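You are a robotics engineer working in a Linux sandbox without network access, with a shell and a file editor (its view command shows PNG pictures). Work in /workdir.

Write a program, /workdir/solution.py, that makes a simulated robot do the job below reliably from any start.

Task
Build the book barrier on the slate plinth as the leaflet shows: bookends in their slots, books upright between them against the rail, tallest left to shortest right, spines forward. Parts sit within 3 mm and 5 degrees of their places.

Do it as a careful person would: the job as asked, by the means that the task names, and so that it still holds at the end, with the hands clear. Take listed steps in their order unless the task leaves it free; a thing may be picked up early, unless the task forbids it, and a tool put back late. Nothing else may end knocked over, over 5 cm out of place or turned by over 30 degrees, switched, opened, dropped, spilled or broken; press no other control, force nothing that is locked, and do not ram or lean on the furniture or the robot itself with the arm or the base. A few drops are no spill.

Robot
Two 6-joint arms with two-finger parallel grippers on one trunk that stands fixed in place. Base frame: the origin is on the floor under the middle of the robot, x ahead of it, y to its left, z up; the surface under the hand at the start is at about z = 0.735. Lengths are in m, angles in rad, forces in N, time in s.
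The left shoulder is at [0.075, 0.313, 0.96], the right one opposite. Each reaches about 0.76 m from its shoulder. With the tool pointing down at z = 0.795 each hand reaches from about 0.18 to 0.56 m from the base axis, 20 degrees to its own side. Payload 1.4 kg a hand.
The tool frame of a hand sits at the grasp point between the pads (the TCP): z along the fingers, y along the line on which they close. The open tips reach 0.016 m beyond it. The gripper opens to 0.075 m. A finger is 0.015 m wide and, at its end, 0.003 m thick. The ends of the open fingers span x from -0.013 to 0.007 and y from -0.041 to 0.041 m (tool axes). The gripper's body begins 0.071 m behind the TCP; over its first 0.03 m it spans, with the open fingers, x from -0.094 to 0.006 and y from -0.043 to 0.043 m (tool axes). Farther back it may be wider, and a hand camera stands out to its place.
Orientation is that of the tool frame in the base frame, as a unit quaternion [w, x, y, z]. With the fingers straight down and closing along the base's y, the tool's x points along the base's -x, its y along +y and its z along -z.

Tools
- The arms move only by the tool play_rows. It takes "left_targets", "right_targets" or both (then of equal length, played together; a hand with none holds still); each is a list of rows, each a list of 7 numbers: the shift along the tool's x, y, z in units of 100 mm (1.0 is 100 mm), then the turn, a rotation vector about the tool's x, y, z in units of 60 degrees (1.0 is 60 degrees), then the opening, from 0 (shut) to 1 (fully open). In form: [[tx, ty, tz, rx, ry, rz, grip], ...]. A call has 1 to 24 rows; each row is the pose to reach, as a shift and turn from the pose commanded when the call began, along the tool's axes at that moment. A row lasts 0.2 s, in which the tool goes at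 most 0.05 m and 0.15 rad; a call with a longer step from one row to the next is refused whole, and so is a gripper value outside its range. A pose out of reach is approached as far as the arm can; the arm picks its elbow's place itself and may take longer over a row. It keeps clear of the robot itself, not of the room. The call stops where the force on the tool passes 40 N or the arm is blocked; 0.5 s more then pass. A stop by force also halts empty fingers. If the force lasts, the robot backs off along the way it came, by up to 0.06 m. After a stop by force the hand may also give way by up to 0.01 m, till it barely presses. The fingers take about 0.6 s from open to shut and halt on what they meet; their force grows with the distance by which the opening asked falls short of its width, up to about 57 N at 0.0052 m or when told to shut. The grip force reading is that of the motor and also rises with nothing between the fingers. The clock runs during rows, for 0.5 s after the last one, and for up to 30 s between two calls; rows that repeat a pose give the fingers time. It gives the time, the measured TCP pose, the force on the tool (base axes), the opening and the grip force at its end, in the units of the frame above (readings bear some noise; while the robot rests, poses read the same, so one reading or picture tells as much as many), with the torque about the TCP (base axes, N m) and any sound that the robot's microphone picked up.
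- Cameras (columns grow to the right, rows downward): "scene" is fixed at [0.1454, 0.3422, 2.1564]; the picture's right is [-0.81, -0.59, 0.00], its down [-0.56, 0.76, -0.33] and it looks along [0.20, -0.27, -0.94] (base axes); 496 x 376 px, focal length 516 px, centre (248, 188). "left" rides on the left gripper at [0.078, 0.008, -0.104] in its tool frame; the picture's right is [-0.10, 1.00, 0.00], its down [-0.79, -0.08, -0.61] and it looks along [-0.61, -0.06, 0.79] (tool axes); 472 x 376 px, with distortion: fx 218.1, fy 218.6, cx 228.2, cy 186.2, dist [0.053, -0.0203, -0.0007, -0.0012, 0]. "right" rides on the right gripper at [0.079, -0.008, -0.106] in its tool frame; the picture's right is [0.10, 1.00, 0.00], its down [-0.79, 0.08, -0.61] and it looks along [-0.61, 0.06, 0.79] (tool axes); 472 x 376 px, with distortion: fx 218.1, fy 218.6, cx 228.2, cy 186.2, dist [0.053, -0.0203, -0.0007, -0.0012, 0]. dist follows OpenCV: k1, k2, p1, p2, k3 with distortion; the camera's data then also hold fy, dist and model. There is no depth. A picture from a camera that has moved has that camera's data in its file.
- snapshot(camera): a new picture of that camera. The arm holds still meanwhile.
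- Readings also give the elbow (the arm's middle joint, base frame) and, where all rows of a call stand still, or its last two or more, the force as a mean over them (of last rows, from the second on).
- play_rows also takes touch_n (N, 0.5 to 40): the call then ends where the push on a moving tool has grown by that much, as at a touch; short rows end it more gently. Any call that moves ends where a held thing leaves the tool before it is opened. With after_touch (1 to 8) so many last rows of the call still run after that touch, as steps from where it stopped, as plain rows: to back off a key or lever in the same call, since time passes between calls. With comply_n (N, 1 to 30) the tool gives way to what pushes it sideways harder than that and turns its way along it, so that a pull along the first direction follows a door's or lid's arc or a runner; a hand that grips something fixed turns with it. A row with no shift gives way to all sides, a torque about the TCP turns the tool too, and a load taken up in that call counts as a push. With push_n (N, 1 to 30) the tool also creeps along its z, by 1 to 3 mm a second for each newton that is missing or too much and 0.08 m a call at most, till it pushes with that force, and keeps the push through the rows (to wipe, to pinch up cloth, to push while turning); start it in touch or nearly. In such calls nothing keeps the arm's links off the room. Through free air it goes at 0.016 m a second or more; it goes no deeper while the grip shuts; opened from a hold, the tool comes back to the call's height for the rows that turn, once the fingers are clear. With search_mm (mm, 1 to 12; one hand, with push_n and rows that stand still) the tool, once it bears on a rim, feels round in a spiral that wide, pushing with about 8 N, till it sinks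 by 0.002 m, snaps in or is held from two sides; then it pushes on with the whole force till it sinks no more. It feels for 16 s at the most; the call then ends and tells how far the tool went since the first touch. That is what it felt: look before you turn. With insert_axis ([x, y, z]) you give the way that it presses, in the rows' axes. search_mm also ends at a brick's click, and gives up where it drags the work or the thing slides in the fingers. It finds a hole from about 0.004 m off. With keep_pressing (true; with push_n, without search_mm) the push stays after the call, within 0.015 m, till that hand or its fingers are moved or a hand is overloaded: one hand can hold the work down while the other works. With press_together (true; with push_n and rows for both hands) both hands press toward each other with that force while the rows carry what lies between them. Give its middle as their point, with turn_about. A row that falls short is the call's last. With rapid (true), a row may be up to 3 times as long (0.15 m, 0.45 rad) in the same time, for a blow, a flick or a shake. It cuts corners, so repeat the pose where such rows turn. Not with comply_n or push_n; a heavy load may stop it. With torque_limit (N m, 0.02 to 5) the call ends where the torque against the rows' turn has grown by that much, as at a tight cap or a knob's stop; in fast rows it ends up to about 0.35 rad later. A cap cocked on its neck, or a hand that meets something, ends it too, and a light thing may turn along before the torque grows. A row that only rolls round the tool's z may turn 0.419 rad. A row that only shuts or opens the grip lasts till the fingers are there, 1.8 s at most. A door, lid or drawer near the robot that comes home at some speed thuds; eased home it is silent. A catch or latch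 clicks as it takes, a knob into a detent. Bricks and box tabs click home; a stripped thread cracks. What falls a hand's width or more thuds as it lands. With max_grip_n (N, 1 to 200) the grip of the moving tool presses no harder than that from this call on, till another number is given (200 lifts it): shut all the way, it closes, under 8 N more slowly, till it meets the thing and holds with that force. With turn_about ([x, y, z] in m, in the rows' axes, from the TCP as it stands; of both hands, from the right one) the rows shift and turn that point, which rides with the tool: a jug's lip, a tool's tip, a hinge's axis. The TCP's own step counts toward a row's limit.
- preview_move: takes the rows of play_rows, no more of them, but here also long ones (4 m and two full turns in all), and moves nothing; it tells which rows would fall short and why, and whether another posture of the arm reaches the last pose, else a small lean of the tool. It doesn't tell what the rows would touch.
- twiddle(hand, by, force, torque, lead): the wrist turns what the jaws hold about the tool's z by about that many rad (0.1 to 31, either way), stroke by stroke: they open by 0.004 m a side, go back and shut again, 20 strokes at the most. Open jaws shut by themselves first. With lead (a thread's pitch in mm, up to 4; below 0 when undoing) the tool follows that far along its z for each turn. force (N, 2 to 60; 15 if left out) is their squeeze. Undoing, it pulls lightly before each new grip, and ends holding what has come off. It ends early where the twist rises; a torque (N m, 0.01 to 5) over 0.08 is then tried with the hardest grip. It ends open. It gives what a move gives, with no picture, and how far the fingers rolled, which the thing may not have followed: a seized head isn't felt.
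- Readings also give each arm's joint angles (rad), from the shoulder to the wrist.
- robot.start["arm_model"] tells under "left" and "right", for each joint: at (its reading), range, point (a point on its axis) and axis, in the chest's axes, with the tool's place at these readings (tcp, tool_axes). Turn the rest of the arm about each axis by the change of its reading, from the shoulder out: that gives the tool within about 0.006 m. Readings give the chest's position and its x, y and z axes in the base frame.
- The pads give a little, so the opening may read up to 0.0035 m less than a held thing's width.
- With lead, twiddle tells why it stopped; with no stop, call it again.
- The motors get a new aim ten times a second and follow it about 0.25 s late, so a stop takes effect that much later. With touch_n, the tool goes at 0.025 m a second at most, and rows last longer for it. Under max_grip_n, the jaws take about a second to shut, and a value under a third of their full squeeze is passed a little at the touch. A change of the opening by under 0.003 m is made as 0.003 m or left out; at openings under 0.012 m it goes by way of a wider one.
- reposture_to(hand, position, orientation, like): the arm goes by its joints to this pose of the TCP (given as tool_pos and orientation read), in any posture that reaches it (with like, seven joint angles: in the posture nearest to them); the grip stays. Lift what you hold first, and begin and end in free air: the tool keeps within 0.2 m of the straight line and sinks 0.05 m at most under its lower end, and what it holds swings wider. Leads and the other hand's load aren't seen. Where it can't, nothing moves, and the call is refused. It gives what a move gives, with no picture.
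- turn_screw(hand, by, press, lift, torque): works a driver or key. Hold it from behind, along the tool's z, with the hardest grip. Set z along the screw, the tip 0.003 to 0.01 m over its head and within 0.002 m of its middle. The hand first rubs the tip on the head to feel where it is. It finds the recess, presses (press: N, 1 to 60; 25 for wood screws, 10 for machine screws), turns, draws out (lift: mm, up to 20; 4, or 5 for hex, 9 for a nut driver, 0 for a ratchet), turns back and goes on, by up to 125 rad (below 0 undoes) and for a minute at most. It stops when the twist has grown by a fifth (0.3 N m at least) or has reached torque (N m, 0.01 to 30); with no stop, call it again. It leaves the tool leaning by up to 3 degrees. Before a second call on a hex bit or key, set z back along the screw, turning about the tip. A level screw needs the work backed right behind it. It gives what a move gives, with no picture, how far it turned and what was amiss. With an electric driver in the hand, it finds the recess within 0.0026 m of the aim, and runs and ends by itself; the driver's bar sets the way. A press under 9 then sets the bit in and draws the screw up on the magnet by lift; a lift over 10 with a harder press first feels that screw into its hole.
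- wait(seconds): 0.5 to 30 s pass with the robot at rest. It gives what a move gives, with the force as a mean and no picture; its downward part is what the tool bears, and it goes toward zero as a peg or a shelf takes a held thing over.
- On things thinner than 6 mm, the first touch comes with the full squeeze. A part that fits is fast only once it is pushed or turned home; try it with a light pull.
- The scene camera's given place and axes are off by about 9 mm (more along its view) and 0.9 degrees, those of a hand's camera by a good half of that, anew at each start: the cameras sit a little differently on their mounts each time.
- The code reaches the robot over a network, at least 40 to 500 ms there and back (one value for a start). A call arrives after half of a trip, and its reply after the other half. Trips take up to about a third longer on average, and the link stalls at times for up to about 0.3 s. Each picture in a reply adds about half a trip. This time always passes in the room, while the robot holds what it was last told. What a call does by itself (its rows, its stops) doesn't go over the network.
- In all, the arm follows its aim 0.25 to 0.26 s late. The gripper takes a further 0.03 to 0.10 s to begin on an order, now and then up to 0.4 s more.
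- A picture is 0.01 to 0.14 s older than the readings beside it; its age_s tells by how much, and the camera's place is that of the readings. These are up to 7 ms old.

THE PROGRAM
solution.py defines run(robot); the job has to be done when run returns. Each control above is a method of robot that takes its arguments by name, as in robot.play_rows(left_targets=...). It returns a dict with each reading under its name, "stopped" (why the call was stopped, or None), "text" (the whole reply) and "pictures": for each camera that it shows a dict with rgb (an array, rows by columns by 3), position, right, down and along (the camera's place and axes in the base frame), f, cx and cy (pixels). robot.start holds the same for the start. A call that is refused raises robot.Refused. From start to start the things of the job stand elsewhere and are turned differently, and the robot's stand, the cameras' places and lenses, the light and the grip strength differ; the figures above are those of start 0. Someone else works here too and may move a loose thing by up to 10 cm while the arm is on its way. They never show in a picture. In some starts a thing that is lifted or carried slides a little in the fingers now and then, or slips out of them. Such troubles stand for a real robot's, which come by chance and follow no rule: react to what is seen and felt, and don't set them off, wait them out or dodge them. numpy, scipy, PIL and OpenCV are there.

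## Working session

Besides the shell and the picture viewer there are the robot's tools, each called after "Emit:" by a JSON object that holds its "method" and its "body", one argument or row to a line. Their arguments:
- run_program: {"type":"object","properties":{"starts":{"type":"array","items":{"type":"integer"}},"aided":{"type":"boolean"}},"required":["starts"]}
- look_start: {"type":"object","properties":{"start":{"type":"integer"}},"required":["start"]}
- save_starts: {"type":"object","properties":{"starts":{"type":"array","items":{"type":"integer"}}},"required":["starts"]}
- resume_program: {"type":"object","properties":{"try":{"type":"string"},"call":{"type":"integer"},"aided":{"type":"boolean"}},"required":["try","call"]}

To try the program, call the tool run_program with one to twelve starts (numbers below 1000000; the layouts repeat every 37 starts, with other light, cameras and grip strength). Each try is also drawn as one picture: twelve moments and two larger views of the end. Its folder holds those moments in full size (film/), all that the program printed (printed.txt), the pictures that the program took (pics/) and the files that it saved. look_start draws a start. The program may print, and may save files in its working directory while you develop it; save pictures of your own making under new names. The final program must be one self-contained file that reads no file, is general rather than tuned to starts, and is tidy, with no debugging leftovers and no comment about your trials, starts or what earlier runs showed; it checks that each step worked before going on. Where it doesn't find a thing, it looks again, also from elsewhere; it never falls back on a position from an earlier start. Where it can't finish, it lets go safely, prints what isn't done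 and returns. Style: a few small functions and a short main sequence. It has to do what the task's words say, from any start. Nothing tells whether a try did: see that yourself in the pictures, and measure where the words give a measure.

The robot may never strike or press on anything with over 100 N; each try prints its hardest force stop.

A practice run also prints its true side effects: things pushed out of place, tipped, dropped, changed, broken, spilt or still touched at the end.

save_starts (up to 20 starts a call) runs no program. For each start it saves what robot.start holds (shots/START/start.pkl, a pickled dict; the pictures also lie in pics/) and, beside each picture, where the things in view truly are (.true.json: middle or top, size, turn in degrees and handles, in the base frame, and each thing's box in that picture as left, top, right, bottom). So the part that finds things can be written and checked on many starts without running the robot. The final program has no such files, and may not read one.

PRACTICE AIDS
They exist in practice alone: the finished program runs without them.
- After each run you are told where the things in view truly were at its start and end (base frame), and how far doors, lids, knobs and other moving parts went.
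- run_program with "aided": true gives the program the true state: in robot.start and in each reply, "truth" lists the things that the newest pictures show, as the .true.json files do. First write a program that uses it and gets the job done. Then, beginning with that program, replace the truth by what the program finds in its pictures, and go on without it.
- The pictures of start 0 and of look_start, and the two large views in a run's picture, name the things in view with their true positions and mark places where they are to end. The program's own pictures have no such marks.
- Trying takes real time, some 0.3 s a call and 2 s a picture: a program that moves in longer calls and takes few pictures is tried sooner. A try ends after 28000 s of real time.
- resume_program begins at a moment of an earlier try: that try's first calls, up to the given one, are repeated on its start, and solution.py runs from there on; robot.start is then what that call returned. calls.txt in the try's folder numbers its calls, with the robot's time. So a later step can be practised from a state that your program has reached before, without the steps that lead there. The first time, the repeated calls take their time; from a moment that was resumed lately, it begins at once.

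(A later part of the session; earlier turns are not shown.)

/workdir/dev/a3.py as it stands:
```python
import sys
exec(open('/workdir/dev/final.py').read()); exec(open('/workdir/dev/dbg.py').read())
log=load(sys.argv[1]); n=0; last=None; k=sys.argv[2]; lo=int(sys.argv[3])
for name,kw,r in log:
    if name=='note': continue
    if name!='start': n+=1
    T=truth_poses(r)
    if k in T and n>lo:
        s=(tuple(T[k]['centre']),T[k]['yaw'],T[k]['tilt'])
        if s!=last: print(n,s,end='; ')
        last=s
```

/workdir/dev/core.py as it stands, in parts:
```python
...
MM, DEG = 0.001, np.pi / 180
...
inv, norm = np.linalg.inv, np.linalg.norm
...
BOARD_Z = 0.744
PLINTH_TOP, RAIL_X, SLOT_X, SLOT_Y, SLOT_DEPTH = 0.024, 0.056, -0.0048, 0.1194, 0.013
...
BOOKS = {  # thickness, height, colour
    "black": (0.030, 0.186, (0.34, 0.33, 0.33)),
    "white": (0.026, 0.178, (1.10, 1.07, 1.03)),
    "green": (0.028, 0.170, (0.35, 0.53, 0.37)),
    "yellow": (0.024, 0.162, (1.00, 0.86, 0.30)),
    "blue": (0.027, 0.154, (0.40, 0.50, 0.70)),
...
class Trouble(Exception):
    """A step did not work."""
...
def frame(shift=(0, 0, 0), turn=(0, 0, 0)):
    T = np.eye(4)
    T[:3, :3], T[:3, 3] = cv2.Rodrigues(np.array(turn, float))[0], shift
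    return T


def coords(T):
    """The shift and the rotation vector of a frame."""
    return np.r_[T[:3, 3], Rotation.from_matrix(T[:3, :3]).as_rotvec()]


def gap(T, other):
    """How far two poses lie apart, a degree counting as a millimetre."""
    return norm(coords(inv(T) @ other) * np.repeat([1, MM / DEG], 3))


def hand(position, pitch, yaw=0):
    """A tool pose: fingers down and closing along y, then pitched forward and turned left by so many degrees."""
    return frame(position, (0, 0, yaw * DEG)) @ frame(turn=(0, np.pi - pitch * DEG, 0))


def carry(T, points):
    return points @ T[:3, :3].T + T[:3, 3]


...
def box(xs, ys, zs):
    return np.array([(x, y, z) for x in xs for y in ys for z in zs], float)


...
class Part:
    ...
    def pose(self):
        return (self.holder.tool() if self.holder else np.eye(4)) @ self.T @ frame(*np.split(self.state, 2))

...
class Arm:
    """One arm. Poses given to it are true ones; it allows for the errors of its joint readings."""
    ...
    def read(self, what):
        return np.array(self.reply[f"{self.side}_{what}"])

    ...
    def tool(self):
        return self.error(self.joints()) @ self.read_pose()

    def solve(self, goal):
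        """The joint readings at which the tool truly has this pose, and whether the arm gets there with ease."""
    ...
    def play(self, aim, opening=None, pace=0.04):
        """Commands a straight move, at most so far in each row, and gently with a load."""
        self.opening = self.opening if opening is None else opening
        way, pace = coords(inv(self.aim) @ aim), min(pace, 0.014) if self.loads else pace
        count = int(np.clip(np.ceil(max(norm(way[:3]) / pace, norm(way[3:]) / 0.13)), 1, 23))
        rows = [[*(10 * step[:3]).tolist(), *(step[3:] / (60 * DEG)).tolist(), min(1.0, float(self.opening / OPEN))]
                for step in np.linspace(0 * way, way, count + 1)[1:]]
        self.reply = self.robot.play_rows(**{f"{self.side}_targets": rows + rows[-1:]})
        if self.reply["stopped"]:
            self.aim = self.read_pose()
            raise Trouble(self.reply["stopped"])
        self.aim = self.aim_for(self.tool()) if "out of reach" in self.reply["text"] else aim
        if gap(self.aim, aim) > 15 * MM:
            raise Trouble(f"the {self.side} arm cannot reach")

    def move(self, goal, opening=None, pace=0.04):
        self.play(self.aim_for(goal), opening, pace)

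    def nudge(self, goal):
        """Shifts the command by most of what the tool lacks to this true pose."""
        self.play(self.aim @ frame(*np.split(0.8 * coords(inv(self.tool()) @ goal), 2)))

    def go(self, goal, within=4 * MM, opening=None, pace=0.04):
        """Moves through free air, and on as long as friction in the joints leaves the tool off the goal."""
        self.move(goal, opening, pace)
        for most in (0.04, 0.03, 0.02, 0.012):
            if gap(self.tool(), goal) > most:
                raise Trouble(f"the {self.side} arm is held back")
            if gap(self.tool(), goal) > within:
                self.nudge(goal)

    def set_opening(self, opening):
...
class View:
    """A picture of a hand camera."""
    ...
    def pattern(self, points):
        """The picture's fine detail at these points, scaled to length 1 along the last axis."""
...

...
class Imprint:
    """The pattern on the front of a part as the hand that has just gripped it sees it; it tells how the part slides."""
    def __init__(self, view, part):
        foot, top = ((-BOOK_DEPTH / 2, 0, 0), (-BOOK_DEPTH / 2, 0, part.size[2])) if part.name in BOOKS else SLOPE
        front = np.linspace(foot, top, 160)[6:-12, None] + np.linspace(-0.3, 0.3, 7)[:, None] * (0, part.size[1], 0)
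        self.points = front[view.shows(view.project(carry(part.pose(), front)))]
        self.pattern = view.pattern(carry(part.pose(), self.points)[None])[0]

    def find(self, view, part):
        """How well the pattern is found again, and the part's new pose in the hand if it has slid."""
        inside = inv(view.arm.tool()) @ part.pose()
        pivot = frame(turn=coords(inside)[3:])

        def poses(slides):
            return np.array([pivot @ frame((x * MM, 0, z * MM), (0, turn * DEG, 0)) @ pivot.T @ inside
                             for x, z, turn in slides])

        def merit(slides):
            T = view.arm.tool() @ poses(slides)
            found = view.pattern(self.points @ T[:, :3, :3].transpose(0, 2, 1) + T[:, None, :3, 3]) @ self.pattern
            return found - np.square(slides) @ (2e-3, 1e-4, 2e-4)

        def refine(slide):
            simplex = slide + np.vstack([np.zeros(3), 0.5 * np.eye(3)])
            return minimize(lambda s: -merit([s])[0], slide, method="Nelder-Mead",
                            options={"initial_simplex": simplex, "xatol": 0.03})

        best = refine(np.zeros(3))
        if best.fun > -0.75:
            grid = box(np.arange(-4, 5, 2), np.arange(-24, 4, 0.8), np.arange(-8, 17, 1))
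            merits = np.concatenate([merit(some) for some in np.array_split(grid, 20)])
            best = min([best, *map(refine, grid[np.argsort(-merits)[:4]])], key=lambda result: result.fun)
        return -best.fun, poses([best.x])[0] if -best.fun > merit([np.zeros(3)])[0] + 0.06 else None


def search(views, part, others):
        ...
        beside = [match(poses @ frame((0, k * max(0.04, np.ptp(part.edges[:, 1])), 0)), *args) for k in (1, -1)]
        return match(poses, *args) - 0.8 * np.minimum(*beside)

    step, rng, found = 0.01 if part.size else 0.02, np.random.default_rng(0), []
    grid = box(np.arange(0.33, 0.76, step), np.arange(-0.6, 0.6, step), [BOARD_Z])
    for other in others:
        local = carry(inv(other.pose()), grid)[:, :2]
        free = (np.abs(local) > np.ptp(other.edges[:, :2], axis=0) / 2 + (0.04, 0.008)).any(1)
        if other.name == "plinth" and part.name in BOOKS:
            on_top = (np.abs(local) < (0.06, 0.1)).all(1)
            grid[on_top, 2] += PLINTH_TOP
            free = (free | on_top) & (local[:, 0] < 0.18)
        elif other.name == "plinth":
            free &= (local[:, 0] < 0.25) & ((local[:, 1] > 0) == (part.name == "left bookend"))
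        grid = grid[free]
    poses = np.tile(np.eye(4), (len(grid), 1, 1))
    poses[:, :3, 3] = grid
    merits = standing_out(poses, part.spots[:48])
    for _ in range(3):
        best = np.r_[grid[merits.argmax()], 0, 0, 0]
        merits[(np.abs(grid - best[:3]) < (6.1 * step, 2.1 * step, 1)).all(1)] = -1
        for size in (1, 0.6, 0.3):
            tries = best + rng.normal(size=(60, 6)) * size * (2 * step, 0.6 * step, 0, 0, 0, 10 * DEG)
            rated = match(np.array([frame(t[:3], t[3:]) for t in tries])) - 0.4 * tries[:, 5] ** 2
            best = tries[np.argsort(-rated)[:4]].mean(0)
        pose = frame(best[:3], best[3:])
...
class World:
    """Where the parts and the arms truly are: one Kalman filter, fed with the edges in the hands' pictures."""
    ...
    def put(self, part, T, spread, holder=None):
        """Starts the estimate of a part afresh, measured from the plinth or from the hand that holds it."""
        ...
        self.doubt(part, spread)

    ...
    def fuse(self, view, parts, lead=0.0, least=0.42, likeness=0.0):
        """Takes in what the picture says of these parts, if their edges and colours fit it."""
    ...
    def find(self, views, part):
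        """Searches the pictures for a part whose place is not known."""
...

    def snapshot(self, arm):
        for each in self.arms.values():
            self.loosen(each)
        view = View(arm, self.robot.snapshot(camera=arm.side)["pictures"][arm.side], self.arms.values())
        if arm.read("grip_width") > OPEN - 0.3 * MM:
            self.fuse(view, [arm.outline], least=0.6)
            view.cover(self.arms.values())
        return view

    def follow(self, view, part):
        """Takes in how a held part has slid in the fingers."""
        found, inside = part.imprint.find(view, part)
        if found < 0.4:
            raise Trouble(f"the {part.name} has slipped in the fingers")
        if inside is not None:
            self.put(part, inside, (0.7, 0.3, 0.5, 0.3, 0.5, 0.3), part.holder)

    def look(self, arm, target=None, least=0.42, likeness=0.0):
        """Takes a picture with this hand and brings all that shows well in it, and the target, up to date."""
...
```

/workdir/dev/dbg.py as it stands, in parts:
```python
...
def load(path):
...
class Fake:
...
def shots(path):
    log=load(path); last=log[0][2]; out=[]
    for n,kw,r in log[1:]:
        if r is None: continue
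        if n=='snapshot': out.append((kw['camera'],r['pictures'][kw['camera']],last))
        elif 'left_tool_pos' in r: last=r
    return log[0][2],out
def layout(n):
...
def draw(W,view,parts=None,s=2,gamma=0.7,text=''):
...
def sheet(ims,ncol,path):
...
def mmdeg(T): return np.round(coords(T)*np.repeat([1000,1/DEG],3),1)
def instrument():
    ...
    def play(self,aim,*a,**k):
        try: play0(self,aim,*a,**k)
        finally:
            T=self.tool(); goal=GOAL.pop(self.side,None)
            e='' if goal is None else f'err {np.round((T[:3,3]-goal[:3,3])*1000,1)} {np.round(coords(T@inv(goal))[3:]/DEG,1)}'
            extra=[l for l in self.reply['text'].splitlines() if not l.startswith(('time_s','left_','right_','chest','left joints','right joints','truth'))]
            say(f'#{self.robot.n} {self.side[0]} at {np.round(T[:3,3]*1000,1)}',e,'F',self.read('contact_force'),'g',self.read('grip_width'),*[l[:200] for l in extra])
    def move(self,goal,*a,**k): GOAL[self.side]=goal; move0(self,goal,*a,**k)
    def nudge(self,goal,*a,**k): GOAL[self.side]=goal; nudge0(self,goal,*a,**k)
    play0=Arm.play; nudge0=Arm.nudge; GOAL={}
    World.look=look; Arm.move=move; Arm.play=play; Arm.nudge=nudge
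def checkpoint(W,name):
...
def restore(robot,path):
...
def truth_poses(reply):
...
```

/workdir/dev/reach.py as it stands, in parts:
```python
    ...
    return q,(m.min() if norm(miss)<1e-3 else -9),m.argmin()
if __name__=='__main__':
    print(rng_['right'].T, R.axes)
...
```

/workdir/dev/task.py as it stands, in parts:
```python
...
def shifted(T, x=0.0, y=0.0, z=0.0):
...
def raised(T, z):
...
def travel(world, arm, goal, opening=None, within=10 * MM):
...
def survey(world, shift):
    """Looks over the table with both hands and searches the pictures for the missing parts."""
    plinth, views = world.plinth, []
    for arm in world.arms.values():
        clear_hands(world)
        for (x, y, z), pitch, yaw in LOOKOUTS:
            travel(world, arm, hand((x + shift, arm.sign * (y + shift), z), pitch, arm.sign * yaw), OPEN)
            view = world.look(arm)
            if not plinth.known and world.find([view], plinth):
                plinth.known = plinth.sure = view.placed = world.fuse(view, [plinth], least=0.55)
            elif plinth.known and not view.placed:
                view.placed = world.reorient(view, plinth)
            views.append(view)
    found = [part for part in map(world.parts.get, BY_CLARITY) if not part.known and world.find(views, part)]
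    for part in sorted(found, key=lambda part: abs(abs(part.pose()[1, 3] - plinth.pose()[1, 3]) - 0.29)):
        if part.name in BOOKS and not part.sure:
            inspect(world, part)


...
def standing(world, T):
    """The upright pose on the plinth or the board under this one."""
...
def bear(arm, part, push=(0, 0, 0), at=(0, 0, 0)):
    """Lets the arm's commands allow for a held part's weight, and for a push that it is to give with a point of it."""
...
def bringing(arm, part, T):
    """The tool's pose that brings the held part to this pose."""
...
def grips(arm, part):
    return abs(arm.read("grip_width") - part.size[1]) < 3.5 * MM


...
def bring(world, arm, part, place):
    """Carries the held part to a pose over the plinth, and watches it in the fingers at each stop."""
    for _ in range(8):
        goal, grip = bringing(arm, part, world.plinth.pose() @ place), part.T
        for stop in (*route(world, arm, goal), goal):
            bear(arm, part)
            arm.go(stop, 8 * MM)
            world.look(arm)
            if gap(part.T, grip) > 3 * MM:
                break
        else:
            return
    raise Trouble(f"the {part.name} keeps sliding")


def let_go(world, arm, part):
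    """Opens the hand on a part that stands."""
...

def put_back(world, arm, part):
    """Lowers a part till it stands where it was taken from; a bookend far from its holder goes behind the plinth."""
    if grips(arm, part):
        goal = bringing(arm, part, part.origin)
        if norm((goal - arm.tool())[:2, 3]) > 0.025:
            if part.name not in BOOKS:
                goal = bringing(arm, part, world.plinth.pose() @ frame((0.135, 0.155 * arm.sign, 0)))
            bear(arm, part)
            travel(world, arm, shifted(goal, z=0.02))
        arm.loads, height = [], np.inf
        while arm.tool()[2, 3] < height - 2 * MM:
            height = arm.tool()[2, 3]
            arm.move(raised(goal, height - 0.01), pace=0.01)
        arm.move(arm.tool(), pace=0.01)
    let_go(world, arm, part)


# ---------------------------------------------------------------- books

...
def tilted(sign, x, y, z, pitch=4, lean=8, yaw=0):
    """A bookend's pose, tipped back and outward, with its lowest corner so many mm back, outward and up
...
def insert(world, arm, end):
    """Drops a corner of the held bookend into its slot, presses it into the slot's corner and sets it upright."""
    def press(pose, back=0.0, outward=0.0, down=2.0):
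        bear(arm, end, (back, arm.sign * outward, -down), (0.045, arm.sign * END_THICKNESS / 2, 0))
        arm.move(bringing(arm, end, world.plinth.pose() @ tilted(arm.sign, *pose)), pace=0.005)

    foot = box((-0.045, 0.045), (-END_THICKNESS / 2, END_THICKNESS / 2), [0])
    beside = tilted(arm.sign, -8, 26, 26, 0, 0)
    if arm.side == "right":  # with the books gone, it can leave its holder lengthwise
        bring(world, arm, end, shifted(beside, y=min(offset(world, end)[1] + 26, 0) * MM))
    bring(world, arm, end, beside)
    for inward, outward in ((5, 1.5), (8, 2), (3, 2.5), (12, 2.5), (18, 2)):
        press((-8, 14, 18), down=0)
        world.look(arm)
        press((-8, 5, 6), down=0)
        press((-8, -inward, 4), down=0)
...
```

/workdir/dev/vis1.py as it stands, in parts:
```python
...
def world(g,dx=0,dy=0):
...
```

```bash
cd /workdir; grep -B2 -A1 "est.*true" runs/032_start53/notes.txt | grep "est.*true" | tail -4 | cut -c1-160; mk(){ { cat dev/core.py dev/task.py; echo; cat dev/dbg.py; echo "CONDS=$1"; cat dev/x2.py; } > solution.py; }; mk "[(0.025,4,0,0.05),(0.05,4,0,0.05),(0.08,4,0,0.05),(0.025,4,0,0.0195),(0.025,4,0.006,0.0195),(0.05,4,0.006,0.0195),(0.012,4,0.006,0.0195),(0.025,4,0.01,0.0195),(0.05,4,0.01,0.05),(0.012,4,0.01,0.0195),(0.025,4,0.014,0.05),(0.05,4,0.014,0.05),(0.025,2,0,0.05),(0.05,2,0,0.05),(0.025,4,0.014,0.0195),(0.012,4,0.014,0.0195),(0.012,0,0,0.05),(0.025,-4,0,0.05),(0.025,0,0,0.05)]"
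```

```text
      right bookend: est [   3.6 -280.7   96.6] rot [-0.2  0.4 -0.5]  true [   4. -281.   96.] yaw 0.0 tilt 0  diff [-0.4  0.3  0.6]
      right bookend: est [   5.9 -280.9  106.9] rot [-0.2  0.3 -0.6]  true [   7. -280.  106.] yaw -1.0 tilt 0  diff [-1.1 -0.9  0.9]
      right bookend: est [   5.1 -279.4  114.2] rot [ 0.  -0.5 -0.2]  true [   6. -279.  113.] yaw 0.0 tilt 1  diff [-0.9 -0.4  1.2]
      right bookend: est [   2.3 -279.7  107.9] rot [ 0.1 -0.4 -0.1]  true [   3. -279.  107.] yaw 0.0 tilt 1  diff [-0.7 -0.7  0.9]
```

Emit:
{"method": "resume_program", "body": {
  "try": "029_start53",
  "call": 488,
  "aided": true
}}

```text
start 53: the program ran to its end; ended at 1307 s after 441 calls; force stops 0; side effects: none; picture: runs/033_start53/film.png
truly, at the start (base frame, m): granite bookend middle [0.65, 0.284, 0.826], turned -90.0 degrees; granite bookend middle [0.65, -0.256, 0.826], turned -90.0 degrees; black pocket book middle [0.487, -0.249, 0.837], turned -90.0 degrees; white pocket book middle [0.487, 0.338, 0.833], turned -90.0 degrees; green pocket book middle [0.487, -0.371, 0.829], turned -90.0 degrees; yellow pocket book middle [0.487, 0.216, 0.825], turned -90.0 degrees; blue pocket book middle [0.475, 0.399, 0.821], turned -90.0 degrees; pink pocket book middle [0.475, -0.31, 0.817], turned -90.0 degrees; brown pocket book middle [0.475, 0.277, 0.813], turned -90.0 degrees; orange pocket book middle [0.475, -0.188, 0.809], turned -90.0 degrees; brown shipping box back bottom flap middle [0.411, -0.291, 0.612], turned to 0.0 degrees (shut 90.0, open 0.0)
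truly, at the end (base frame, m): granite bookend middle [0.475, 0.134, 0.837], turned -90.0 degrees; granite bookend middle [0.6, -0.265, 0.798], turned -90.0 degrees; black pocket book middle [0.478, 0.109, 0.861], turned -90.0 degrees; white pocket book middle [0.478, 0.079, 0.857], turned -90.0 degrees; green pocket book middle [0.478, 0.052, 0.853], turned -90.0 degrees; yellow pocket book middle [0.478, 0.026, 0.849], turned -90.0 degrees; blue pocket book middle [0.478, -0.003, 0.845], turned -90.0 degrees; brown pocket book middle [0.478, -0.056, 0.837], turned -90.0 degrees; orange pocket book middle [0.478, -0.083, 0.833], turned -90.0 degrees; slate plinth middle [0.48, 0.014, 0.77], turned -90.0 degrees; green project board middle [0.555, 0.014, 0.745], turned -90.0 degrees
truly, parts that move: brown shipping box back bottom flap turns from 90 (shut) to 0 (open) degrees: 0 at the start, 0 to 0 on the way, 0 at the end
DROP 0.025 4 0 0.05 foot 26 -> ([-6.0, 1.0], -90.0, 0)
DROP 0.05 4 0 0.05 foot 46 -> ([-6.0, 0.0], -90.0, 0)
DROP 0.08 4 0 0.05 foot 81 -> ([-5.0, 0.0], -90.0, 0)
DROP 0.025 4 0 0.0195 foot 26 -> ([-7.0, 0.0], -90.0, 0)
DROP 0.025 4 0.006 0.0195 foot 22 -> ([-5.0, 20.0], -90.0, 0)
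DROP 0.05 4 0.006 0.0195 foot 46 -> ([-3.0, 21.0], -91.0, 0)
DROP 0.012 4 0.006 0.0195 foot 12 -> ([-8.0, 20.0], -90.0, 0)
DROP 0.025 4 0.01 0.0195 foot 24 -> ([-8.0, 39.0], -90.0, 0)
DROP 0.05 4 0.01 0.05 foot 50 -> ([-4.0, 36.0], -90.0, 0)
DROP 0.012 4 0.01 0.0195 foot 12 -> ([-7.0, 36.0], -90.0, 0)
DROP 0.025 4 0.014 0.05 foot 26 -> ([-6.0, 73.0], -90.0, 0)
DROP 0.05 4 0.014 0.05 foot 52 -> ([-7.0, 54.0], -90.0, 0)
DROP 0.025 2 0 0.05 foot 24 -> ([-4.0, -1.0], -90.0, 0)
DROP 0.05 2 0 0.05 foot 48 -> ([-4.0, -1.0], -91.0, 0)
DROP 0.025 4 0.014 0.0195 foot 25 -> ([-7.0, 48.0], -91.0, 0)
DROP 0.012 4 0.014 0.0195 foot 13 -> ([-6.0, 53.0], -89.0, 0)
DROP 0.012 0 0 0.05 foot 11 -> ([1.0, 0.0], -90.0, 0)
DROP 0.025 -4 0 0.05 foot 25 -> ([5.0, 1.0], -90.0, 0)
DROP 0.025 0 0 0.05 foot 25 -> ([119.0, 0.0], -90.0, 83)
```

```bash
cd /workdir; cat dev/t11.py | head -40; grep -l "has slipped" runs/02[6-9]*/notes.txt | while read f; do echo $f $(grep -B1 "!! .*has slipped" $f | grep imprint | tr -s ' ' | cut -c1-60 | tr '\n' '|'); done
```

```text
import sys
exec(open('/workdir/dev/core.py').read()); exec(open('/workdir/dev/task.py').read()); exec(open('/workdir/dev/dbg.py').read())
path=sys.argv[1]; name=sys.argv[2]; ns=list(map(int,sys.argv[3:]))
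strips=[]
for n,W,v in replay(path):
    p=W.parts[name]
    if n==ns[0]:
        inside0=inv(v.arm.tool())@p.pose()
        front=np.linspace((-0.045+0.054*0.4,0,0.03+0.135*0.4),SLOPE[1],400)[:,None]+np.linspace(-0.6,0.6,60)[:,None]*(0,0.018,0)
    if n in ns:
        px=v.project(carry(v.arm.tool()@inside0,front)).astype(np.float32)
        im=cv2.remap(v.image,px,None,cv2.INTER_CUBIC)
        strips.append(np.clip((im[::-1,:,::-1]-0.25)*400,0,255).astype(np.uint8))
cv2.imwrite('/workdir/view/a.png',cv2.resize(np.hstack(strips),None,fx=2.5,fy=2.5))
runs/027_start12/notes.txt imprint 0.36 SLID [ 8.8 0. -23.1 -0. -3.6 -0. ]|
runs/027_start31/notes.txt imprint 0.25 SLID [ -3.7 -0. -24.1 0. 1.6 -0. ]|
runs/027_start33/notes.txt imprint 0.18 SLID [ 9.4 -0. -11.4 0. -5.5 0. ]|
runs/027_start34/notes.txt imprint 0.19 SLID [ -0.7 0. -16.5 0. 0.4 0. ]|
runs/027_start39/notes.txt imprint 0.20 SLID [ 9.7 -0. -1. -0. -4.9 0. ]|
runs/028_start44/notes.txt imprint 0.24 SLID [-11.2 -0. -14.9 -0. 5.7 -0. ]| imprint 0.30 SLID [-18.2 -0. -21.4 -0. 7.2 -0. ]|
runs/028_start45/notes.txt imprint 0.09 SLID [12.6 0. -7.7 -0. -6.1 -0. ]|
runs/028_start49/notes.txt imprint 0.17 SLID [15.3 0. -1.4 -0. -9. -0. ]|
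runs/029_start44/notes.txt imprint 0.17 SLID [11.2 -0. 1.7 0. -6.4 0. ]|
runs/029_start55/notes.txt imprint 0.11 SLID [-40.7 -0. -8.7 0. 13.6 0. ]|
```

```bash
cd /workdir; cat > dev/t14.py <<'E'
import sys
exec(open('/workdir/dev/core.py').read()); exec(open('/workdir/dev/task.py').read()); exec(open('/workdir/dev/dbg.py').read())
def cases(path):
    log=load(path); start=log[0][2]; W=World(Fake(start)); last={s:start for s in W.arms}; n=0; held=None
    for i,(name,kw,r) in enumerate(log[1:],1):
        if name!='note': n+=1
        if name=='snapshot':
            for s,a in W.arms.items(): a.reply=last[s]
            a=W.arms[kw['camera']]; pic=r['pictures'][kw['camera']]
            p=next((p for p in W.parts.values() if p.holder is a),None)
            noted=i+1<len(log) and log[i+1][0]=='note'
            if p and p.imprint and not noted and a.read('grip_width')>0.01:
                yield n,W,View(a,pic,W.arms.values()),p,truth_poses(r).get(p.name)
        elif name=='note':
            W.x[:]=kw['x']; W.P=kw['P'].astype(float); a.white=kw['white']
            for k,(T,h,known,sure) in kw['parts'].items():
                p=W.parts[k]; new=h and not p.holder
                p.T,p.holder,p.known,p.sure=T,W.arms.get(h),known,sure
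                if new: p.imprint=Imprint(View(a,pic,W.arms.values()),p)
        elif 'left_tool_pos' in r:
            for s in W.arms:
                if s+'_targets' in kw:
                    last[s]=r
                    if kw[s+'_targets'][-1][6]>0:
                        for p in W.parts.values():
                            if p.holder is W.arms[s]: p.holder=None
if __name__=='__main__':
  ims=[]
  for path in sys.argv[1:]:
    for n,W,v,p,t in cases(path):
        t0=time.time(); was=inv(v.arm.tool())@p.pose(); f,inside=p.imprint.find(v,p)
        if inside is not None: W.put(p,inside,(0.7,0.3,0.5,0.3,0.5,0.3),v.arm)
        E=inv(W.plinth.pose())@p.pose(); c=carry(E,np.array([0,0,p.size[2]/2])); o=np.r_[layout(int(path.split('start')[1]))['plinth'],BOARD_Z]
        print(path[5:],n,p.name,f'found {f:.2f} in {time.time()-t0:.1f}s slid',None if inside is None else mmdeg(inv(was)@inside)[[0,2,4]],'diff',np.round((c-(np.array(t['centre'])-o))*1000),'tilt',mmdeg(E)[4],t['tilt'])
        ims.append(draw(W,v,[p],s=1,text=f'{path[5:]} {n}'))
  sheet(ims,4,'/tmp/a.png')
E
python - <<'E'
import re
s=open('/workdir/dev/core.py').read()
s=s.replace("grid = box(np.arange(-4, 5, 2), np.arange(-24, 4, 0.8), np.arange(-8, 17, 1))","grid = box(np.arange(-4, 9, 4), np.arange(-85, 4, 1), np.arange(-10, 46, 1.5))")
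s=s.replace("(2e-3, 1e-4, 2e-4)","(1e-3, 1e-5, 3e-5)")
open('/workdir/dev/core.py','w').write(s)
E
python dev/t14.py runs/027_start{12,31,33,34,39} runs/028_start{44,45,49} runs/029_start{44,55}
```

```text
027_start31 232 yellow found 0.72 in 3.4s slid [-21.1 -30.4   5.6] diff [ 5. -0. -4.] tilt 3.4 0
027_start33 169 black found 0.59 in 3.0s slid [-27.3 -40.9  12.8] diff [  9.   2. -12.] tilt 10.7 0
027_start34 74 black found 0.54 in 3.0s slid [-28.3 -39.6  12.2] diff [ 10.   2. -12.] tilt 9.2 0
027_start39 147 white found 0.23 in 3.0s slid [-72.2 -51.7  35. ] diff [ 16.   2. -13.] tilt 34.7 8
028_start44 115 white found 0.77 in 3.2s slid [-19.6 -26.5   3.8] diff [ 2.  3. -1.] tilt 1.3 0
028_start44 345 blue found 0.74 in 3.0s slid [-16.7 -26.5   3.9] diff [ 3. -3. -3.] tilt 2.4 0
028_start45 178 green found 0.27 in 2.5s slid [-78.9 -51.5  36.9] diff [ 11.  -1. -10.] tilt 36.7 3
028_start49 154 white found 0.23 in 2.6s slid [-65.6 -81.9  30.1] diff [ 13.   4. -40.] tilt 30.0 3
029_start44 78 black found 0.68 in 2.9s slid [-73.5 -53.9  33.4] diff [ 3.  1. -1.] tilt 33.6 35
029_start55 52 left bookend found 0.75 in 1.5s slid [-31.3 -22.6  11.1] diff [-1.  2. -1.] tilt 8.4 1
```

View /tmp/a.png

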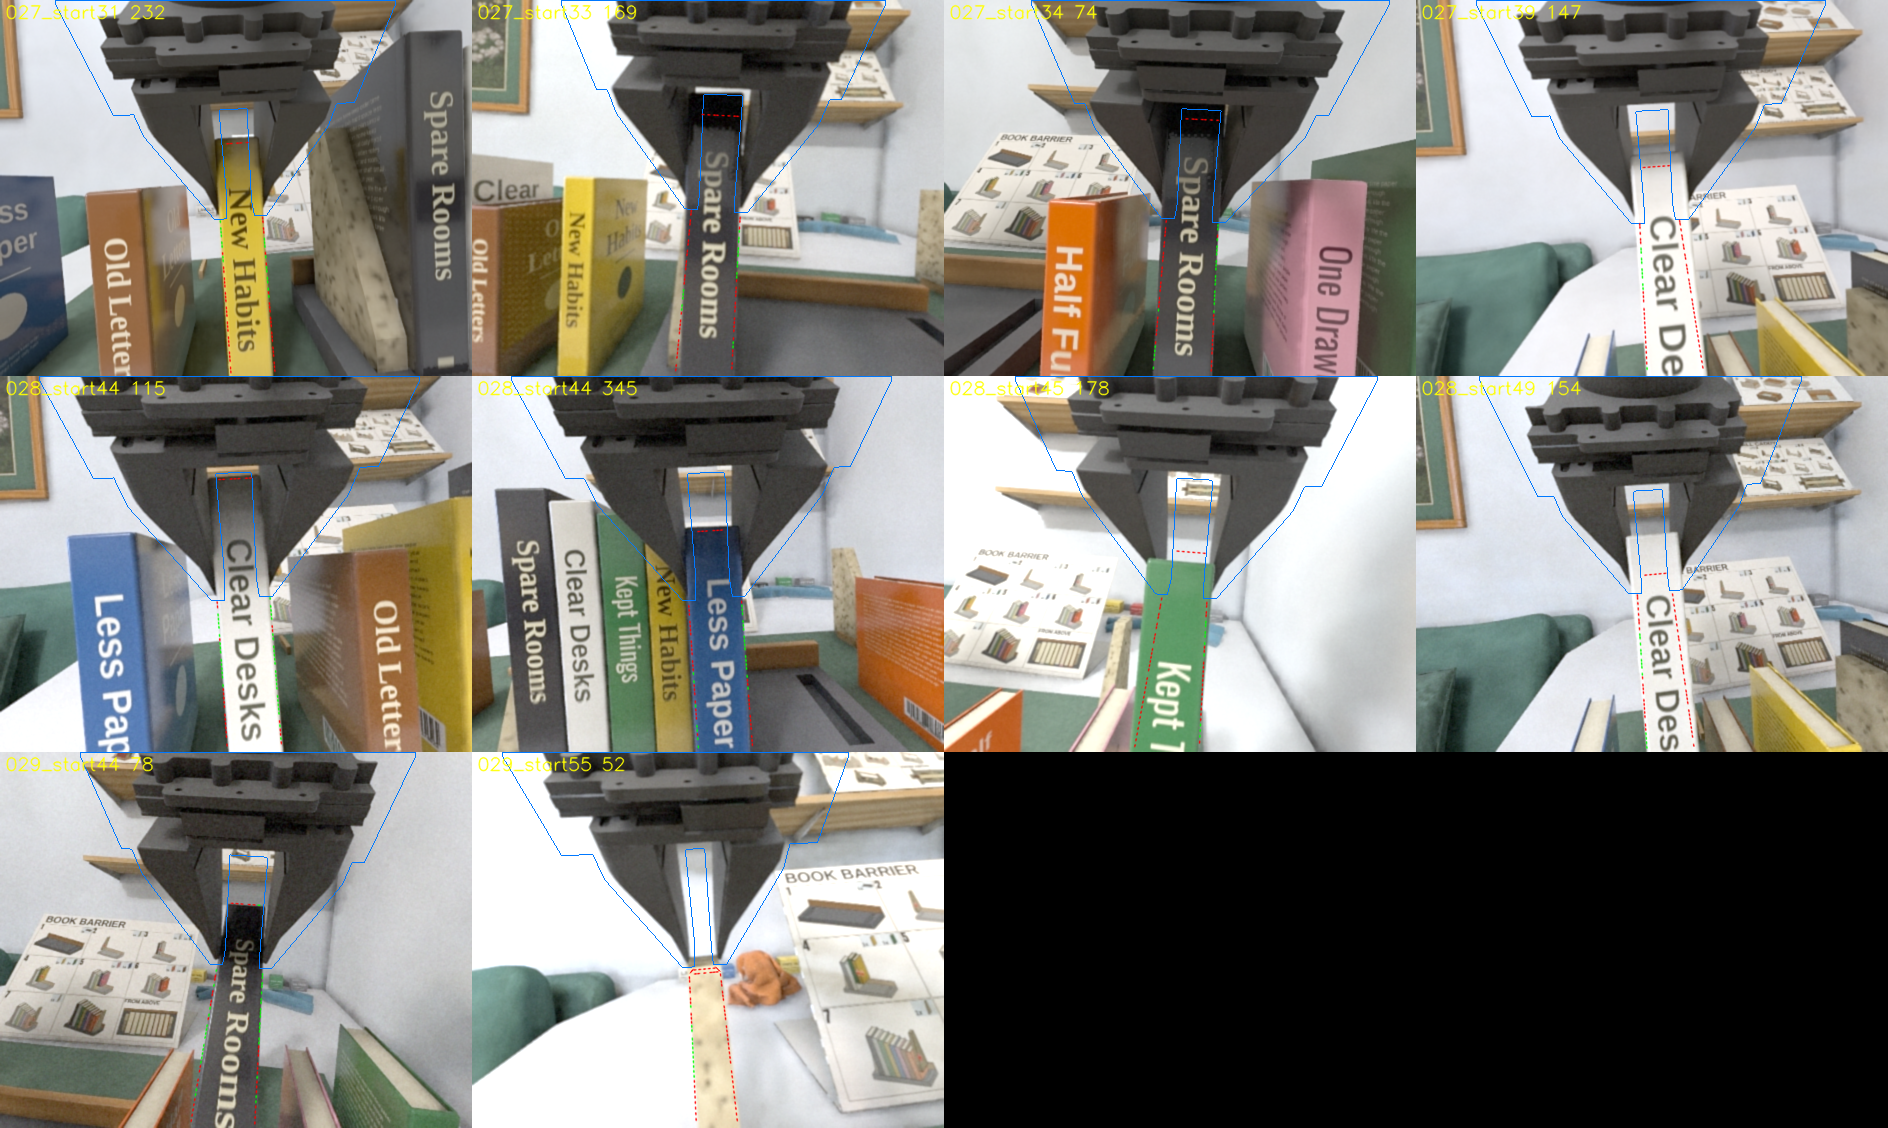

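```bash
cd /workdir; python - <<'E'
s=open('/workdir/dev/core.py').read()
s=s.replace("grid = box(np.arange(-4, 9, 4), np.arange(-85, 4, 1), np.arange(-10, 46, 1.5))","grid = box(np.arange(-20, 9, 4), np.arange(-85, 4, 1), np.arange(-10, 46, 2))")
s=s.replace("return found - np.square(slides) @ (1e-3, 1e-5, 3e-5)","return found - np.square(slides) @ (2e-3, 1e-4, 2e-4) / (1 + np.square(slides)[:, 1] / 150)")
s=s.replace("""            self.put(part, inside, (0.7, 0.3, 0.5, 0.3, 0.5, 0.3), part.holder)""","""            self.put(part, inside, (0.7, 0.3, 0.5, 0.3, 0.5, 0.3), part.holder)""")
open('/workdir/dev/core.py','w').write(s)
s=open('/workdir/dev/t14.py').read()
s=s.replace("if inside is not None: W.put(p,inside,(0.7,0.3,0.5,0.3,0.5,0.3),v.arm)","if inside is not None: W.put(p,inside,(2,0.5,1,0.3,2,0.3),v.arm); ok=W.fuse(v,[p],least=0.3); f2=p.fit")
s=s.replace("'tilt',mmdeg(E)[4]","'fit',round(p.fit,2),'tilt',mmdeg(E)[4]")
open('/workdir/dev/t14.py','w').write(s)
E
python dev/t14.py runs/027_start{12,31,33,34,39} runs/028_start{44,45,49} runs/029_start{44,55}
```

```text
027_start31 232 yellow found 0.79 in 4.5s slid [-19.7 -28.1   3.7] diff [ 4.  0. -1.] fit 0.83 tilt 2.7 0
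027_start33 169 black found 0.72 in 3.9s slid [-18.9 -30.    2.9] diff [0. 2. 0.] fit 0.35 tilt 0.3 0
027_start34 74 black found 0.73 in 4.5s slid [-22.5 -29.6   4. ] diff [ 3.  2. -1.] fit 0.76 tilt 1.2 0
027_start39 147 white found 0.36 in 3.9s slid [-101.5  -66.9   41.3] diff [-11.   2. -31.] fit 0.45 tilt 38.0 8
028_start44 115 white found 0.85 in 4.5s slid [-19.  -25.9   3.2] diff [3. 3. 1.] fit 0.87 tilt 1.6 0
028_start44 345 blue found 0.79 in 4.3s slid [-16.1 -25.3   2.9] diff [-0. -2. -1.] fit 0.78 tilt 1.4 0
028_start45 178 green found 0.31 in 3.7s slid [-78.7 -51.3  36.6] diff [ 11.  -1. -10.] fit 0.27 tilt 36.4 3
028_start49 154 white found 0.66 in 4.3s slid [-37.2 -56.6   4.2] diff [ 4.  4. -2.] fit 0.82 tilt 5.3 3
029_start44 78 black found 0.73 in 4.6s slid [-74.2 -53.8  33.6] diff [ 4.  0. -1.] fit 0.66 tilt 34.4 35
029_start55 52 left bookend found 0.75 in 3.7s slid [-25.3 -22.4   7.7] diff [-0.  2.  2.] fit 0.78 tilt 5.3 1
```

```bash
cd /workdir; sed -i 's/grid = box(np.arange(-20, 9, 4), np.arange(-85, 4, 1), np.arange(-10, 46, 2))/grid = box(np.arange(-40, 9, 4), np.arange(-85, 4, 1), np.arange(-10, 46, 2))/' dev/core.py; python dev/t14.py runs/027_start39 runs/028_start{45,49} runs/029_start44;  python dev/a3.py runs/028_start45 green 170 | tr ';' '\n' | head -5;  grep -A8 "^#17[4-7] " runs/028_start45/notes.txt | cut -c1-150 | head -14
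```

```text
027_start39 147 white found 0.61 in 7.4s slid [-50.2 -57.2  10.6] diff [ 5.  2. -3.] fit 0.83 tilt 11.9 8
028_start45 178 green found 0.51 in 6.5s slid [-42.1 -59.2   3.2] diff [ 4. -0.  1.] fit 0.91 tilt 1.4 3
028_start49 154 white found 0.66 in 5.6s slid [-37.3 -56.7   4.3] diff [ 4.  4. -2.] fit 0.82 tilt 5.3 3
029_start44 78 black found 0.73 in 5.5s slid [-74.2 -53.8  33.6] diff [ 4.  0. -1.] fit 0.66 tilt 34.4 35
171 ((0.437, -0.321, 0.829), -90.0, 0)
 175 ((0.435, -0.32, 0.841), -90.0, 1)
 177 ((0.398, -0.321, 0.943), -90.0, 3)
 179 ((0.446, -0.323, 0.829), -90.0, 0)
 194 ((0.446, -0.323, 0.829), -89.0, 0)
#174 look right placed=True gren:67/0.86/0.53? pink:144/0.57/0.75 orae:57/0.95/0.71
      green: est [   6.9 -387.2   85. ] rot [ 0.2 -0.  -0.4]  true [   7. -385.   85.] yaw 0.0 tilt 0  diff [-0.1 -2.2 -0. ]
#175 r at [ 382.  -326.   866.2] err [-1.6 -0.1 -2.2] [0.  0.3 0.2] F [-0.8  0.8 -3.7] g 0.0279
      imprint 0.98 
#176 look right placed=True gren:68/0.81/0.61? pink:138/0.56/0.67 orae:85/0.77/0.70
      green: est [   4.8 -386.2   97.2] rot [ 0.2  0.4 -0.2]  true [   5. -384.   97.] yaw 0.0 tilt 1  diff [-0.2 -2.2  0.2]
>> bring green
#177 r at [ 383.1 -325.  1024.6] err [1.4 0.2 0.5] [ 0.1 -0.6 -0.1] F [-0.5  0.  -2.9] g 0.0275
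      imprint 0.09 SLID [12.6  0.  -7.7 -0.  -6.1 -0. ]
!! bring the green has slipped in the fingers
PRINT Starting over with the green: the green has slipped in the fingers.
>> put_back green
#179 r at [ 425.  -327.7  907.8] err [41.4 -2.3 55.5] [ -0.2 -12.8   0.4] F [-4.6  0.1 13.9] g 0.0279
#180 r at [ 426.3 -327.1  910. ] err [1.3 0.6 2.2] [-0.  -0.5  0.1] F [ 1.1 -0.1 -0.1] g 0.0279
```

```bash
cd /workdir; mk(){ { cat dev/core_029.py dev/task_029.py; echo; cat dev/dbg.py; echo "CONDS=$1"; cat dev/x2.py; } > solution.py; }; mk "[(0.025,-4,0,0.05),(0.025,-4,0.01,0.0195),(0.04,-4,0,0.05),(0.05,-4,0,0.05),(0.025,1,0,0.05),(0.05,1,0,0.05),(0.025,-2,0,0.05),(0.08,-4,0,0.05),(0.05,-2,0,0.05),(0.025,-1,0,0.05)]"; cat > /tmp/t.py <<'E'
exec(open('/workdir/dev/core.py').read()); exec(open('/workdir/dev/task.py').read()); exec(open('/workdir/dev/dbg.py').read())
W=restore(Fake(None),'/workdir/runs/029_start53/ck_orange.pkl')
for side,y in (('left',.284),('left',.334),('left',.16),('right',-.256),('right',-.206)):
    a=W.arms[side]
    for x in (.617,.667):
        print(side,y,x,[(p,z,round(a.solve(hand((x,y,z),p))[0][3],2)) for p in (49,45,41) for z in (.9,.94)])
a=W.arms['right']; print(a.ranges)
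for p in (48,60,70,80): print(p,[np.round(a.solve(hand((x,-.25,.92),p))[0],2) for x in (.38,.44)])
E
python /tmp/t.py
```

```text
left 0.284 0.617 [(49, 0.9, np.float64(1.46)), (49, 0.94, np.float64(1.37)), (45, 0.9, np.float64(1.35)), (45, 0.94, np.float64(1.24)), (41, 0.9, np.float64(1.22)), (41, 0.94, np.float64(1.1))]
left 0.284 0.667 [(49, 0.9, np.float64(1.09)), (49, 0.94, np.float64(0.96)), (45, 0.9, np.float64(0.92)), (45, 0.94, np.float64(0.76)), (41, 0.9, np.float64(0.7)), (41, 0.94, np.float64(0.39))]
left 0.334 0.617 [(49, 0.9, np.float64(1.46)), (49, 0.94, np.float64(1.36)), (45, 0.9, np.float64(1.34)), (45, 0.94, np.float64(1.23)), (41, 0.9, np.float64(1.22)), (41, 0.94, np.float64(1.09))]
left 0.334 0.667 [(49, 0.9, np.float64(1.08)), (49, 0.94, np.float64(0.96)), (45, 0.9, np.float64(0.92)), (45, 0.94, np.float64(0.75)), (41, 0.9, np.float64(0.7)), (41, 0.94, np.float64(0.37))]
left 0.16 0.617 [(49, 0.9, np.float64(1.31)), (49, 0.94, np.float64(1.21)), (45, 0.9, np.float64(1.19)), (45, 0.94, np.float64(1.06)), (41, 0.9, np.float64(1.04)), (41, 0.94, np.float64(0.89))]
left 0.16 0.667 [(49, 0.9, np.float64(0.89)), (49, 0.94, np.float64(0.72)), (45, 0.9, np.float64(0.66)), (45, 0.94, np.float64(0.3)), (41, 0.9, np.float64(0.25)), (41, 0.94, np.float64(0.18))]
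right -0.256 0.617 [(49, 0.9, np.float64(1.52)), (49, 0.94, np.float64(1.42)), (45, 0.9, np.float64(1.41)), (45, 0.94, np.float64(1.3)), (41, 0.9, np.float64(1.29)), (41, 0.94, np.float64(1.17))]
right -0.256 0.667 [(49, 0.9, np.float64(1.17)), (49, 0.94, np.float64(1.06)), (45, 0.9, np.float64(1.03)), (45, 0.94, np.float64(0.88)), (41, 0.9, np.float64(0.84)), (41, 0.94, np.float64(0.63))]
right -0.206 0.617 [(49, 0.9, np.float64(1.47)), (49, 0.94, np.float64(1.37)), (45, 0.9, np.float64(1.36)), (45, 0.94, np.float64(1.25)), (41, 0.9, np.float64(1.23)), (41, 0.94, np.float64(1.11))]
right -0.206 0.667 [(49, 0.9, np.float64(1.11)), (49, 0.94, np.float64(0.99)), (45, 0.9, np.float64(0.95)), (45, 0.94, np.float64(0.79)), (41, 0.9, np.float64(0.75)), (41, 0.94, np.float64(0.48))]
[[-2.5831  3.0194]
 [-1.5359  2.0595]
 [ 0.      0.    ]
 [ 0.0349  3.0543]
 [-1.5359  1.5359]
 [ 0.0349  3.1067]
 [-2.0595  2.0595]]
48 [array([ 0.23, -0.27,  0.  ,  2.48,  0.06,  1.76,  0.14]), array([ 0.19, -0.03,  0.  ,  2.28,  0.01,  1.73,  0.11])]
60 [array([ 0.26, -0.36,  0.  ,  2.69, -0.27,  1.82,  0.12]), array([ 0.21, -0.09,  0.  ,  2.5 , -0.35,  1.77,  0.09])]
70 [array([ 0.29, -0.35,  0.  ,  2.85, -0.61,  1.86,  0.09]), array([ 0.22, -0.07,  0.  ,  2.66, -0.71,  1.8 ,  0.06])]
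80 [array([ 0.31, -0.2 ,  0.  ,  3.  , -1.09,  1.9 ,  0.05]), array([ 0.24,  0.05,  0.  ,  2.79, -1.14,  1.82,  0.03])]
```

Emit:
{"method": "resume_program", "body": {
  "try": "029_start53",
  "call": 488,
  "aided": true
}}

```text
start 53: the program ran to its end; ended at 837 s after 73 calls; force stops 0; side effects: none; picture: runs/034_start53/film.png
truly, at the start (base frame, m): granite bookend middle [0.65, 0.284, 0.826], turned -90.0 degrees; granite bookend middle [0.65, -0.256, 0.826], turned -90.0 degrees; black pocket book middle [0.487, -0.249, 0.837], turned -90.0 degrees; white pocket book middle [0.487, 0.338, 0.833], turned -90.0 degrees; green pocket book middle [0.487, -0.371, 0.829], turned -90.0 degrees; yellow pocket book middle [0.487, 0.216, 0.825], turned -90.0 degrees; blue pocket book middle [0.475, 0.399, 0.821], turned -90.0 degrees; pink pocket book middle [0.475, -0.31, 0.817], turned -90.0 degrees; brown pocket book middle [0.475, 0.277, 0.813], turned -90.0 degrees; orange pocket book middle [0.475, -0.188, 0.809], turned -90.0 degrees; brown shipping box back bottom flap middle [0.411, -0.291, 0.612], turned to 0.0 degrees (shut 90.0, open 0.0)
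truly, at the end (base frame, m): granite bookend middle [0.475, 0.134, 0.837], turned -90.0 degrees; granite bookend middle [0.594, -0.267, 0.798], turned -90.0 degrees; black pocket book middle [0.478, 0.109, 0.861], turned -90.0 degrees; white pocket book middle [0.478, 0.079, 0.857], turned -90.0 degrees; green pocket book middle [0.478, 0.052, 0.853], turned -90.0 degrees; yellow pocket book middle [0.478, 0.025, 0.849], turned -90.0 degrees; blue pocket book middle [0.478, -0.003, 0.845], turned -90.0 degrees; brown pocket book middle [0.478, -0.056, 0.837], turned -90.0 degrees; orange pocket book middle [0.478, -0.083, 0.833], turned -90.0 degrees; slate plinth middle [0.48, 0.014, 0.77], turned -90.0 degrees; green project board middle [0.555, 0.014, 0.745], turned -90.0 degrees
truly, parts that move: brown shipping box back bottom flap turns from 90 (shut) to 0 (open) degrees: 0 at the start, 0 to 0 on the way, 0 at the end
DROP 0.025 -4 0 0.05 foot 26 -> ([5.0, 0.0], -91.0, 0)
DROP 0.025 -4 0.01 0.0195 foot 27 -> ([2.0, 37.0], -88.0, 0)
DROP 0.04 -4 0 0.05 foot 39 -> ([118.0, -1.0], -90.0, 84)
```

```bash
cd /workdir; python - <<'E'
s=open('/workdir/dev/core.py').read()
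def rep(a,b):
    global s
    assert s.count(a)==1,(s.count(a),a); s=s.replace(a,b)
rep('''    def nudge(self, goal):
        """Shifts the command by most of what the tool lacks to this true pose."""
        self.play(self.aim @ frame(*np.split(0.8 * coords(inv(self.tool()) @ goal), 2)))

    def go(self, goal, within=4 * MM, opening=None, pace=0.04):
        """Moves through free air, and on as long as friction in the joints leaves the tool off the goal."""
        self.move(goal, opening, pace)
        for most in (0.04, 0.03, 0.02, 0.012):
            if gap(self.tool(), goal) > most:
                raise Trouble(f"the {self.side} arm is held back")
            if gap(self.tool(), goal) > within:
                self.nudge(goal)
''','''    def close_in(self, goal, within):
        """Shifts the command by most of what the tool lacks, as long as friction in the joints leaves it off."""
        for most in (0.045, 0.035, 0.03, 0.015):
            if gap(self.tool(), goal) > most:
                raise Trouble(f"the {self.side} arm is held back")
            if gap(self.tool(), goal) > within:
                self.play(self.aim @ frame(*np.split(0.8 * coords(inv(self.tool()) @ goal), 2)))

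    def go(self, goal, within=4 * MM, opening=None, pace=0.04):
        self.move(goal, opening, pace)
        self.close_in(goal, within)
''')
rep('''        self.pattern = view.pattern(carry(part.pose(), self.points)[None])[0]
''','''        self.pattern = view.pattern(carry(part.pose(), self.points)[None])[0]
        self.grip = inv(part.pose()) @ view.arm.tool()
''')
rep("np.array_split(grid, 20)","np.array_split(grid, 60)")
rep('''        """Takes in how a held part has slid in the fingers."""
        found, inside = part.imprint.find(view, part)
        if found < 0.4:
            raise Trouble(f"the {part.name} has slipped in the fingers")
        if inside is not None:
            self.put(part, inside, (0.7, 0.3, 0.5, 0.3, 0.5, 0.3), part.holder)
''','''        """Takes in how a held part has slid in the fingers, and makes sure that the grip is still good."""
        found, inside = part.imprint.find(view, part)
        if found >= 0.42 and inside is not None:
            self.put(part, inside, (0.7, 0.3, 0.5, 0.3, 0.5, 0.3), part.holder)
        grip = inv(part.pose()) @ view.arm.tool()
        if found < 0.42 or gap(grip, part.imprint.grip) > 0.032 or grip[2, 3] > part.size[2] - MM:
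            raise Trouble(f"the {part.name} has slipped in the fingers")
''')
rep('''        if other.name == "plinth" and part.name in BOOKS:
            on_top = (np.abs(local) < (0.06, 0.1)).all(1)
            grid[on_top, 2] += PLINTH_TOP
            free = (free | on_top) & (local[:, 0] < 0.18)
        elif other.name == "plinth":
            free &= (local[:, 0] < 0.25) & ((local[:, 1] > 0) == (part.name == "left bookend"))
''','''        if other.name == "plinth":
            on_top = (np.abs(local) < (0.06, 0.14)).all(1)
            grid[on_top, 2] += PLINTH_TOP
            own_side = (local[:, 0] < 0.25) & ((local[:, 1] > 0) == (part.name == "left bookend"))
            free = (free | on_top) & (local[:, 0] < 0.18 if part.name in BOOKS else own_side)
''')
open('/workdir/dev/core.py','w').write(s)

s=open('/workdir/dev/task.py').read()
rep('''            arm.go(stop, 8 * MM)
            world.look(arm)
            if gap(part.T, grip) > 3 * MM:
                break
''','''            arm.move(stop)
            world.look(arm)
            if gap(part.T, grip) > 3 * MM:
                break
            arm.close_in(stop, 8 * MM)
''')
a=s.index('def put_back'); b=s.index('# ---------------------------------------------------------------- books')
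s=s[:a]+'''def refuge(world, arm, part):
    """Where to put a held part down: where it rests, where it was taken from or, a bookend, behind the plinth."""
    here = standing(world, part.pose())
    if gap(here, part.pose()) < 0.012 and (part.name in BOOKS or here[2, 3] < BOARD_Z + MM):
        return here
    if part.name in BOOKS or norm((here - part.origin)[:2, 3]) < 0.025:
        return part.origin
    return world.plinth.pose() @ frame((0.135, 0.155 * arm.sign, 0))


def put_back(world, arm, part):
    """Stands a part down by feel, and as upright as the wrist allows; from there it rocks onto its foot."""
    if grips(arm, part):
        spot, heel = refuge(world, arm, part), frame((part.size[0] / 2, 0, 0))
        tilt = max(np.arccos(-bringing(arm, part, spot)[2, 2]) - 62 * DEG, 0)
        goal = bringing(arm, part, spot @ heel @ frame(turn=(0, tilt, 0)) @ inv(heel))
        with suppress(Trouble):
            bear(arm, part)
            if gap(arm.tool(), goal) > 0.025:
                travel(world, arm, shifted(goal, z=0.01))
        with suppress(Trouble):
            arm.loads, over, height = [], arm.tool(), np.inf
            while arm.tool()[2, 3] < height - 2 * MM:
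                height = arm.tool()[2, 3]
                arm.move(raised(over, height - 0.01), pace=0.01)
            arm.move(arm.tool(), pace=0.01)
    let_go(world, arm, part)


'''+s[b:]
rep("beside = tilted(arm.sign, -8, 26, 26, 0, 0)","beside = tilted(arm.sign, -8, 26, 23, lean=0)  # tipped back, it would land on its heel and stay standing")
open('/workdir/dev/task.py','w').write(s)

s=open('/workdir/dev/dbg.py').read()
rep('''    def nudge(self,goal,*a,**k): GOAL[self.side]=goal; nudge0(self,goal,*a,**k)
    play0=Arm.play; nudge0=Arm.nudge; GOAL={}
    World.look=look; Arm.move=move; Arm.play=play; Arm.nudge=nudge''','''    def close_in(self,goal,*a,**k):
        GOAL[self.side]=goal; KEEP.append(1)
        try: close0(self,goal,*a,**k)
        finally: KEEP.clear(); GOAL.pop(self.side,None)
    play0=Arm.play; close0=Arm.close_in; GOAL={}; KEEP=[]
    World.look=look; Arm.move=move; Arm.play=play; Arm.close_in=close_in''')
rep("goal=GOAL.pop(self.side,None)","goal=GOAL.get(self.side) if KEEP else GOAL.pop(self.side,None)")
open('/workdir/dev/dbg.py','w').write(s)
E
grep -n "nudge" dev/core.py dev/task.py; grep -B12 -A1 "held back" runs/031_start14/notes.txt | grep "^#" | cut -c1-140
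```

```text
#43 l at [620.3 266.2 936.4] err [-3.2  0.2  4.5] [ 0.  -0.  -0.3] F [ 2.4 -0.3 -3.8] g 0.0178
#44 look left placed=False lefd:71/0.94/0.65?
#45 l at [632.7 170.1 938.7] err [-0.4  0.5  6.8] [-0.1 -0.2 -0.1] F [ 4.3 -0.9 -3. ] g 0.0178
#46 look left placed=False lefd:72/0.96/0.80?
#47 l at [626.2 171.8 939.3] err [ -6.9   2.2 -12.6] [ 0.6  2.2 -0.1] F [ 6.  -1.2 -5.5] g 0.0178
#48 l at [629.3 170.6 946.1] err [-3.8  1.  -5.7] [ 0.3  1.5 -0.1] F [ 1.6 -1.1 -5.4] g 0.0178
#49 l at [639.8 168.8 979.1] err [ 6.7 -0.8 27.3] [-0.6 -4.   0.1] F [-2.4  0.4 -5.5] g 0.0178
```

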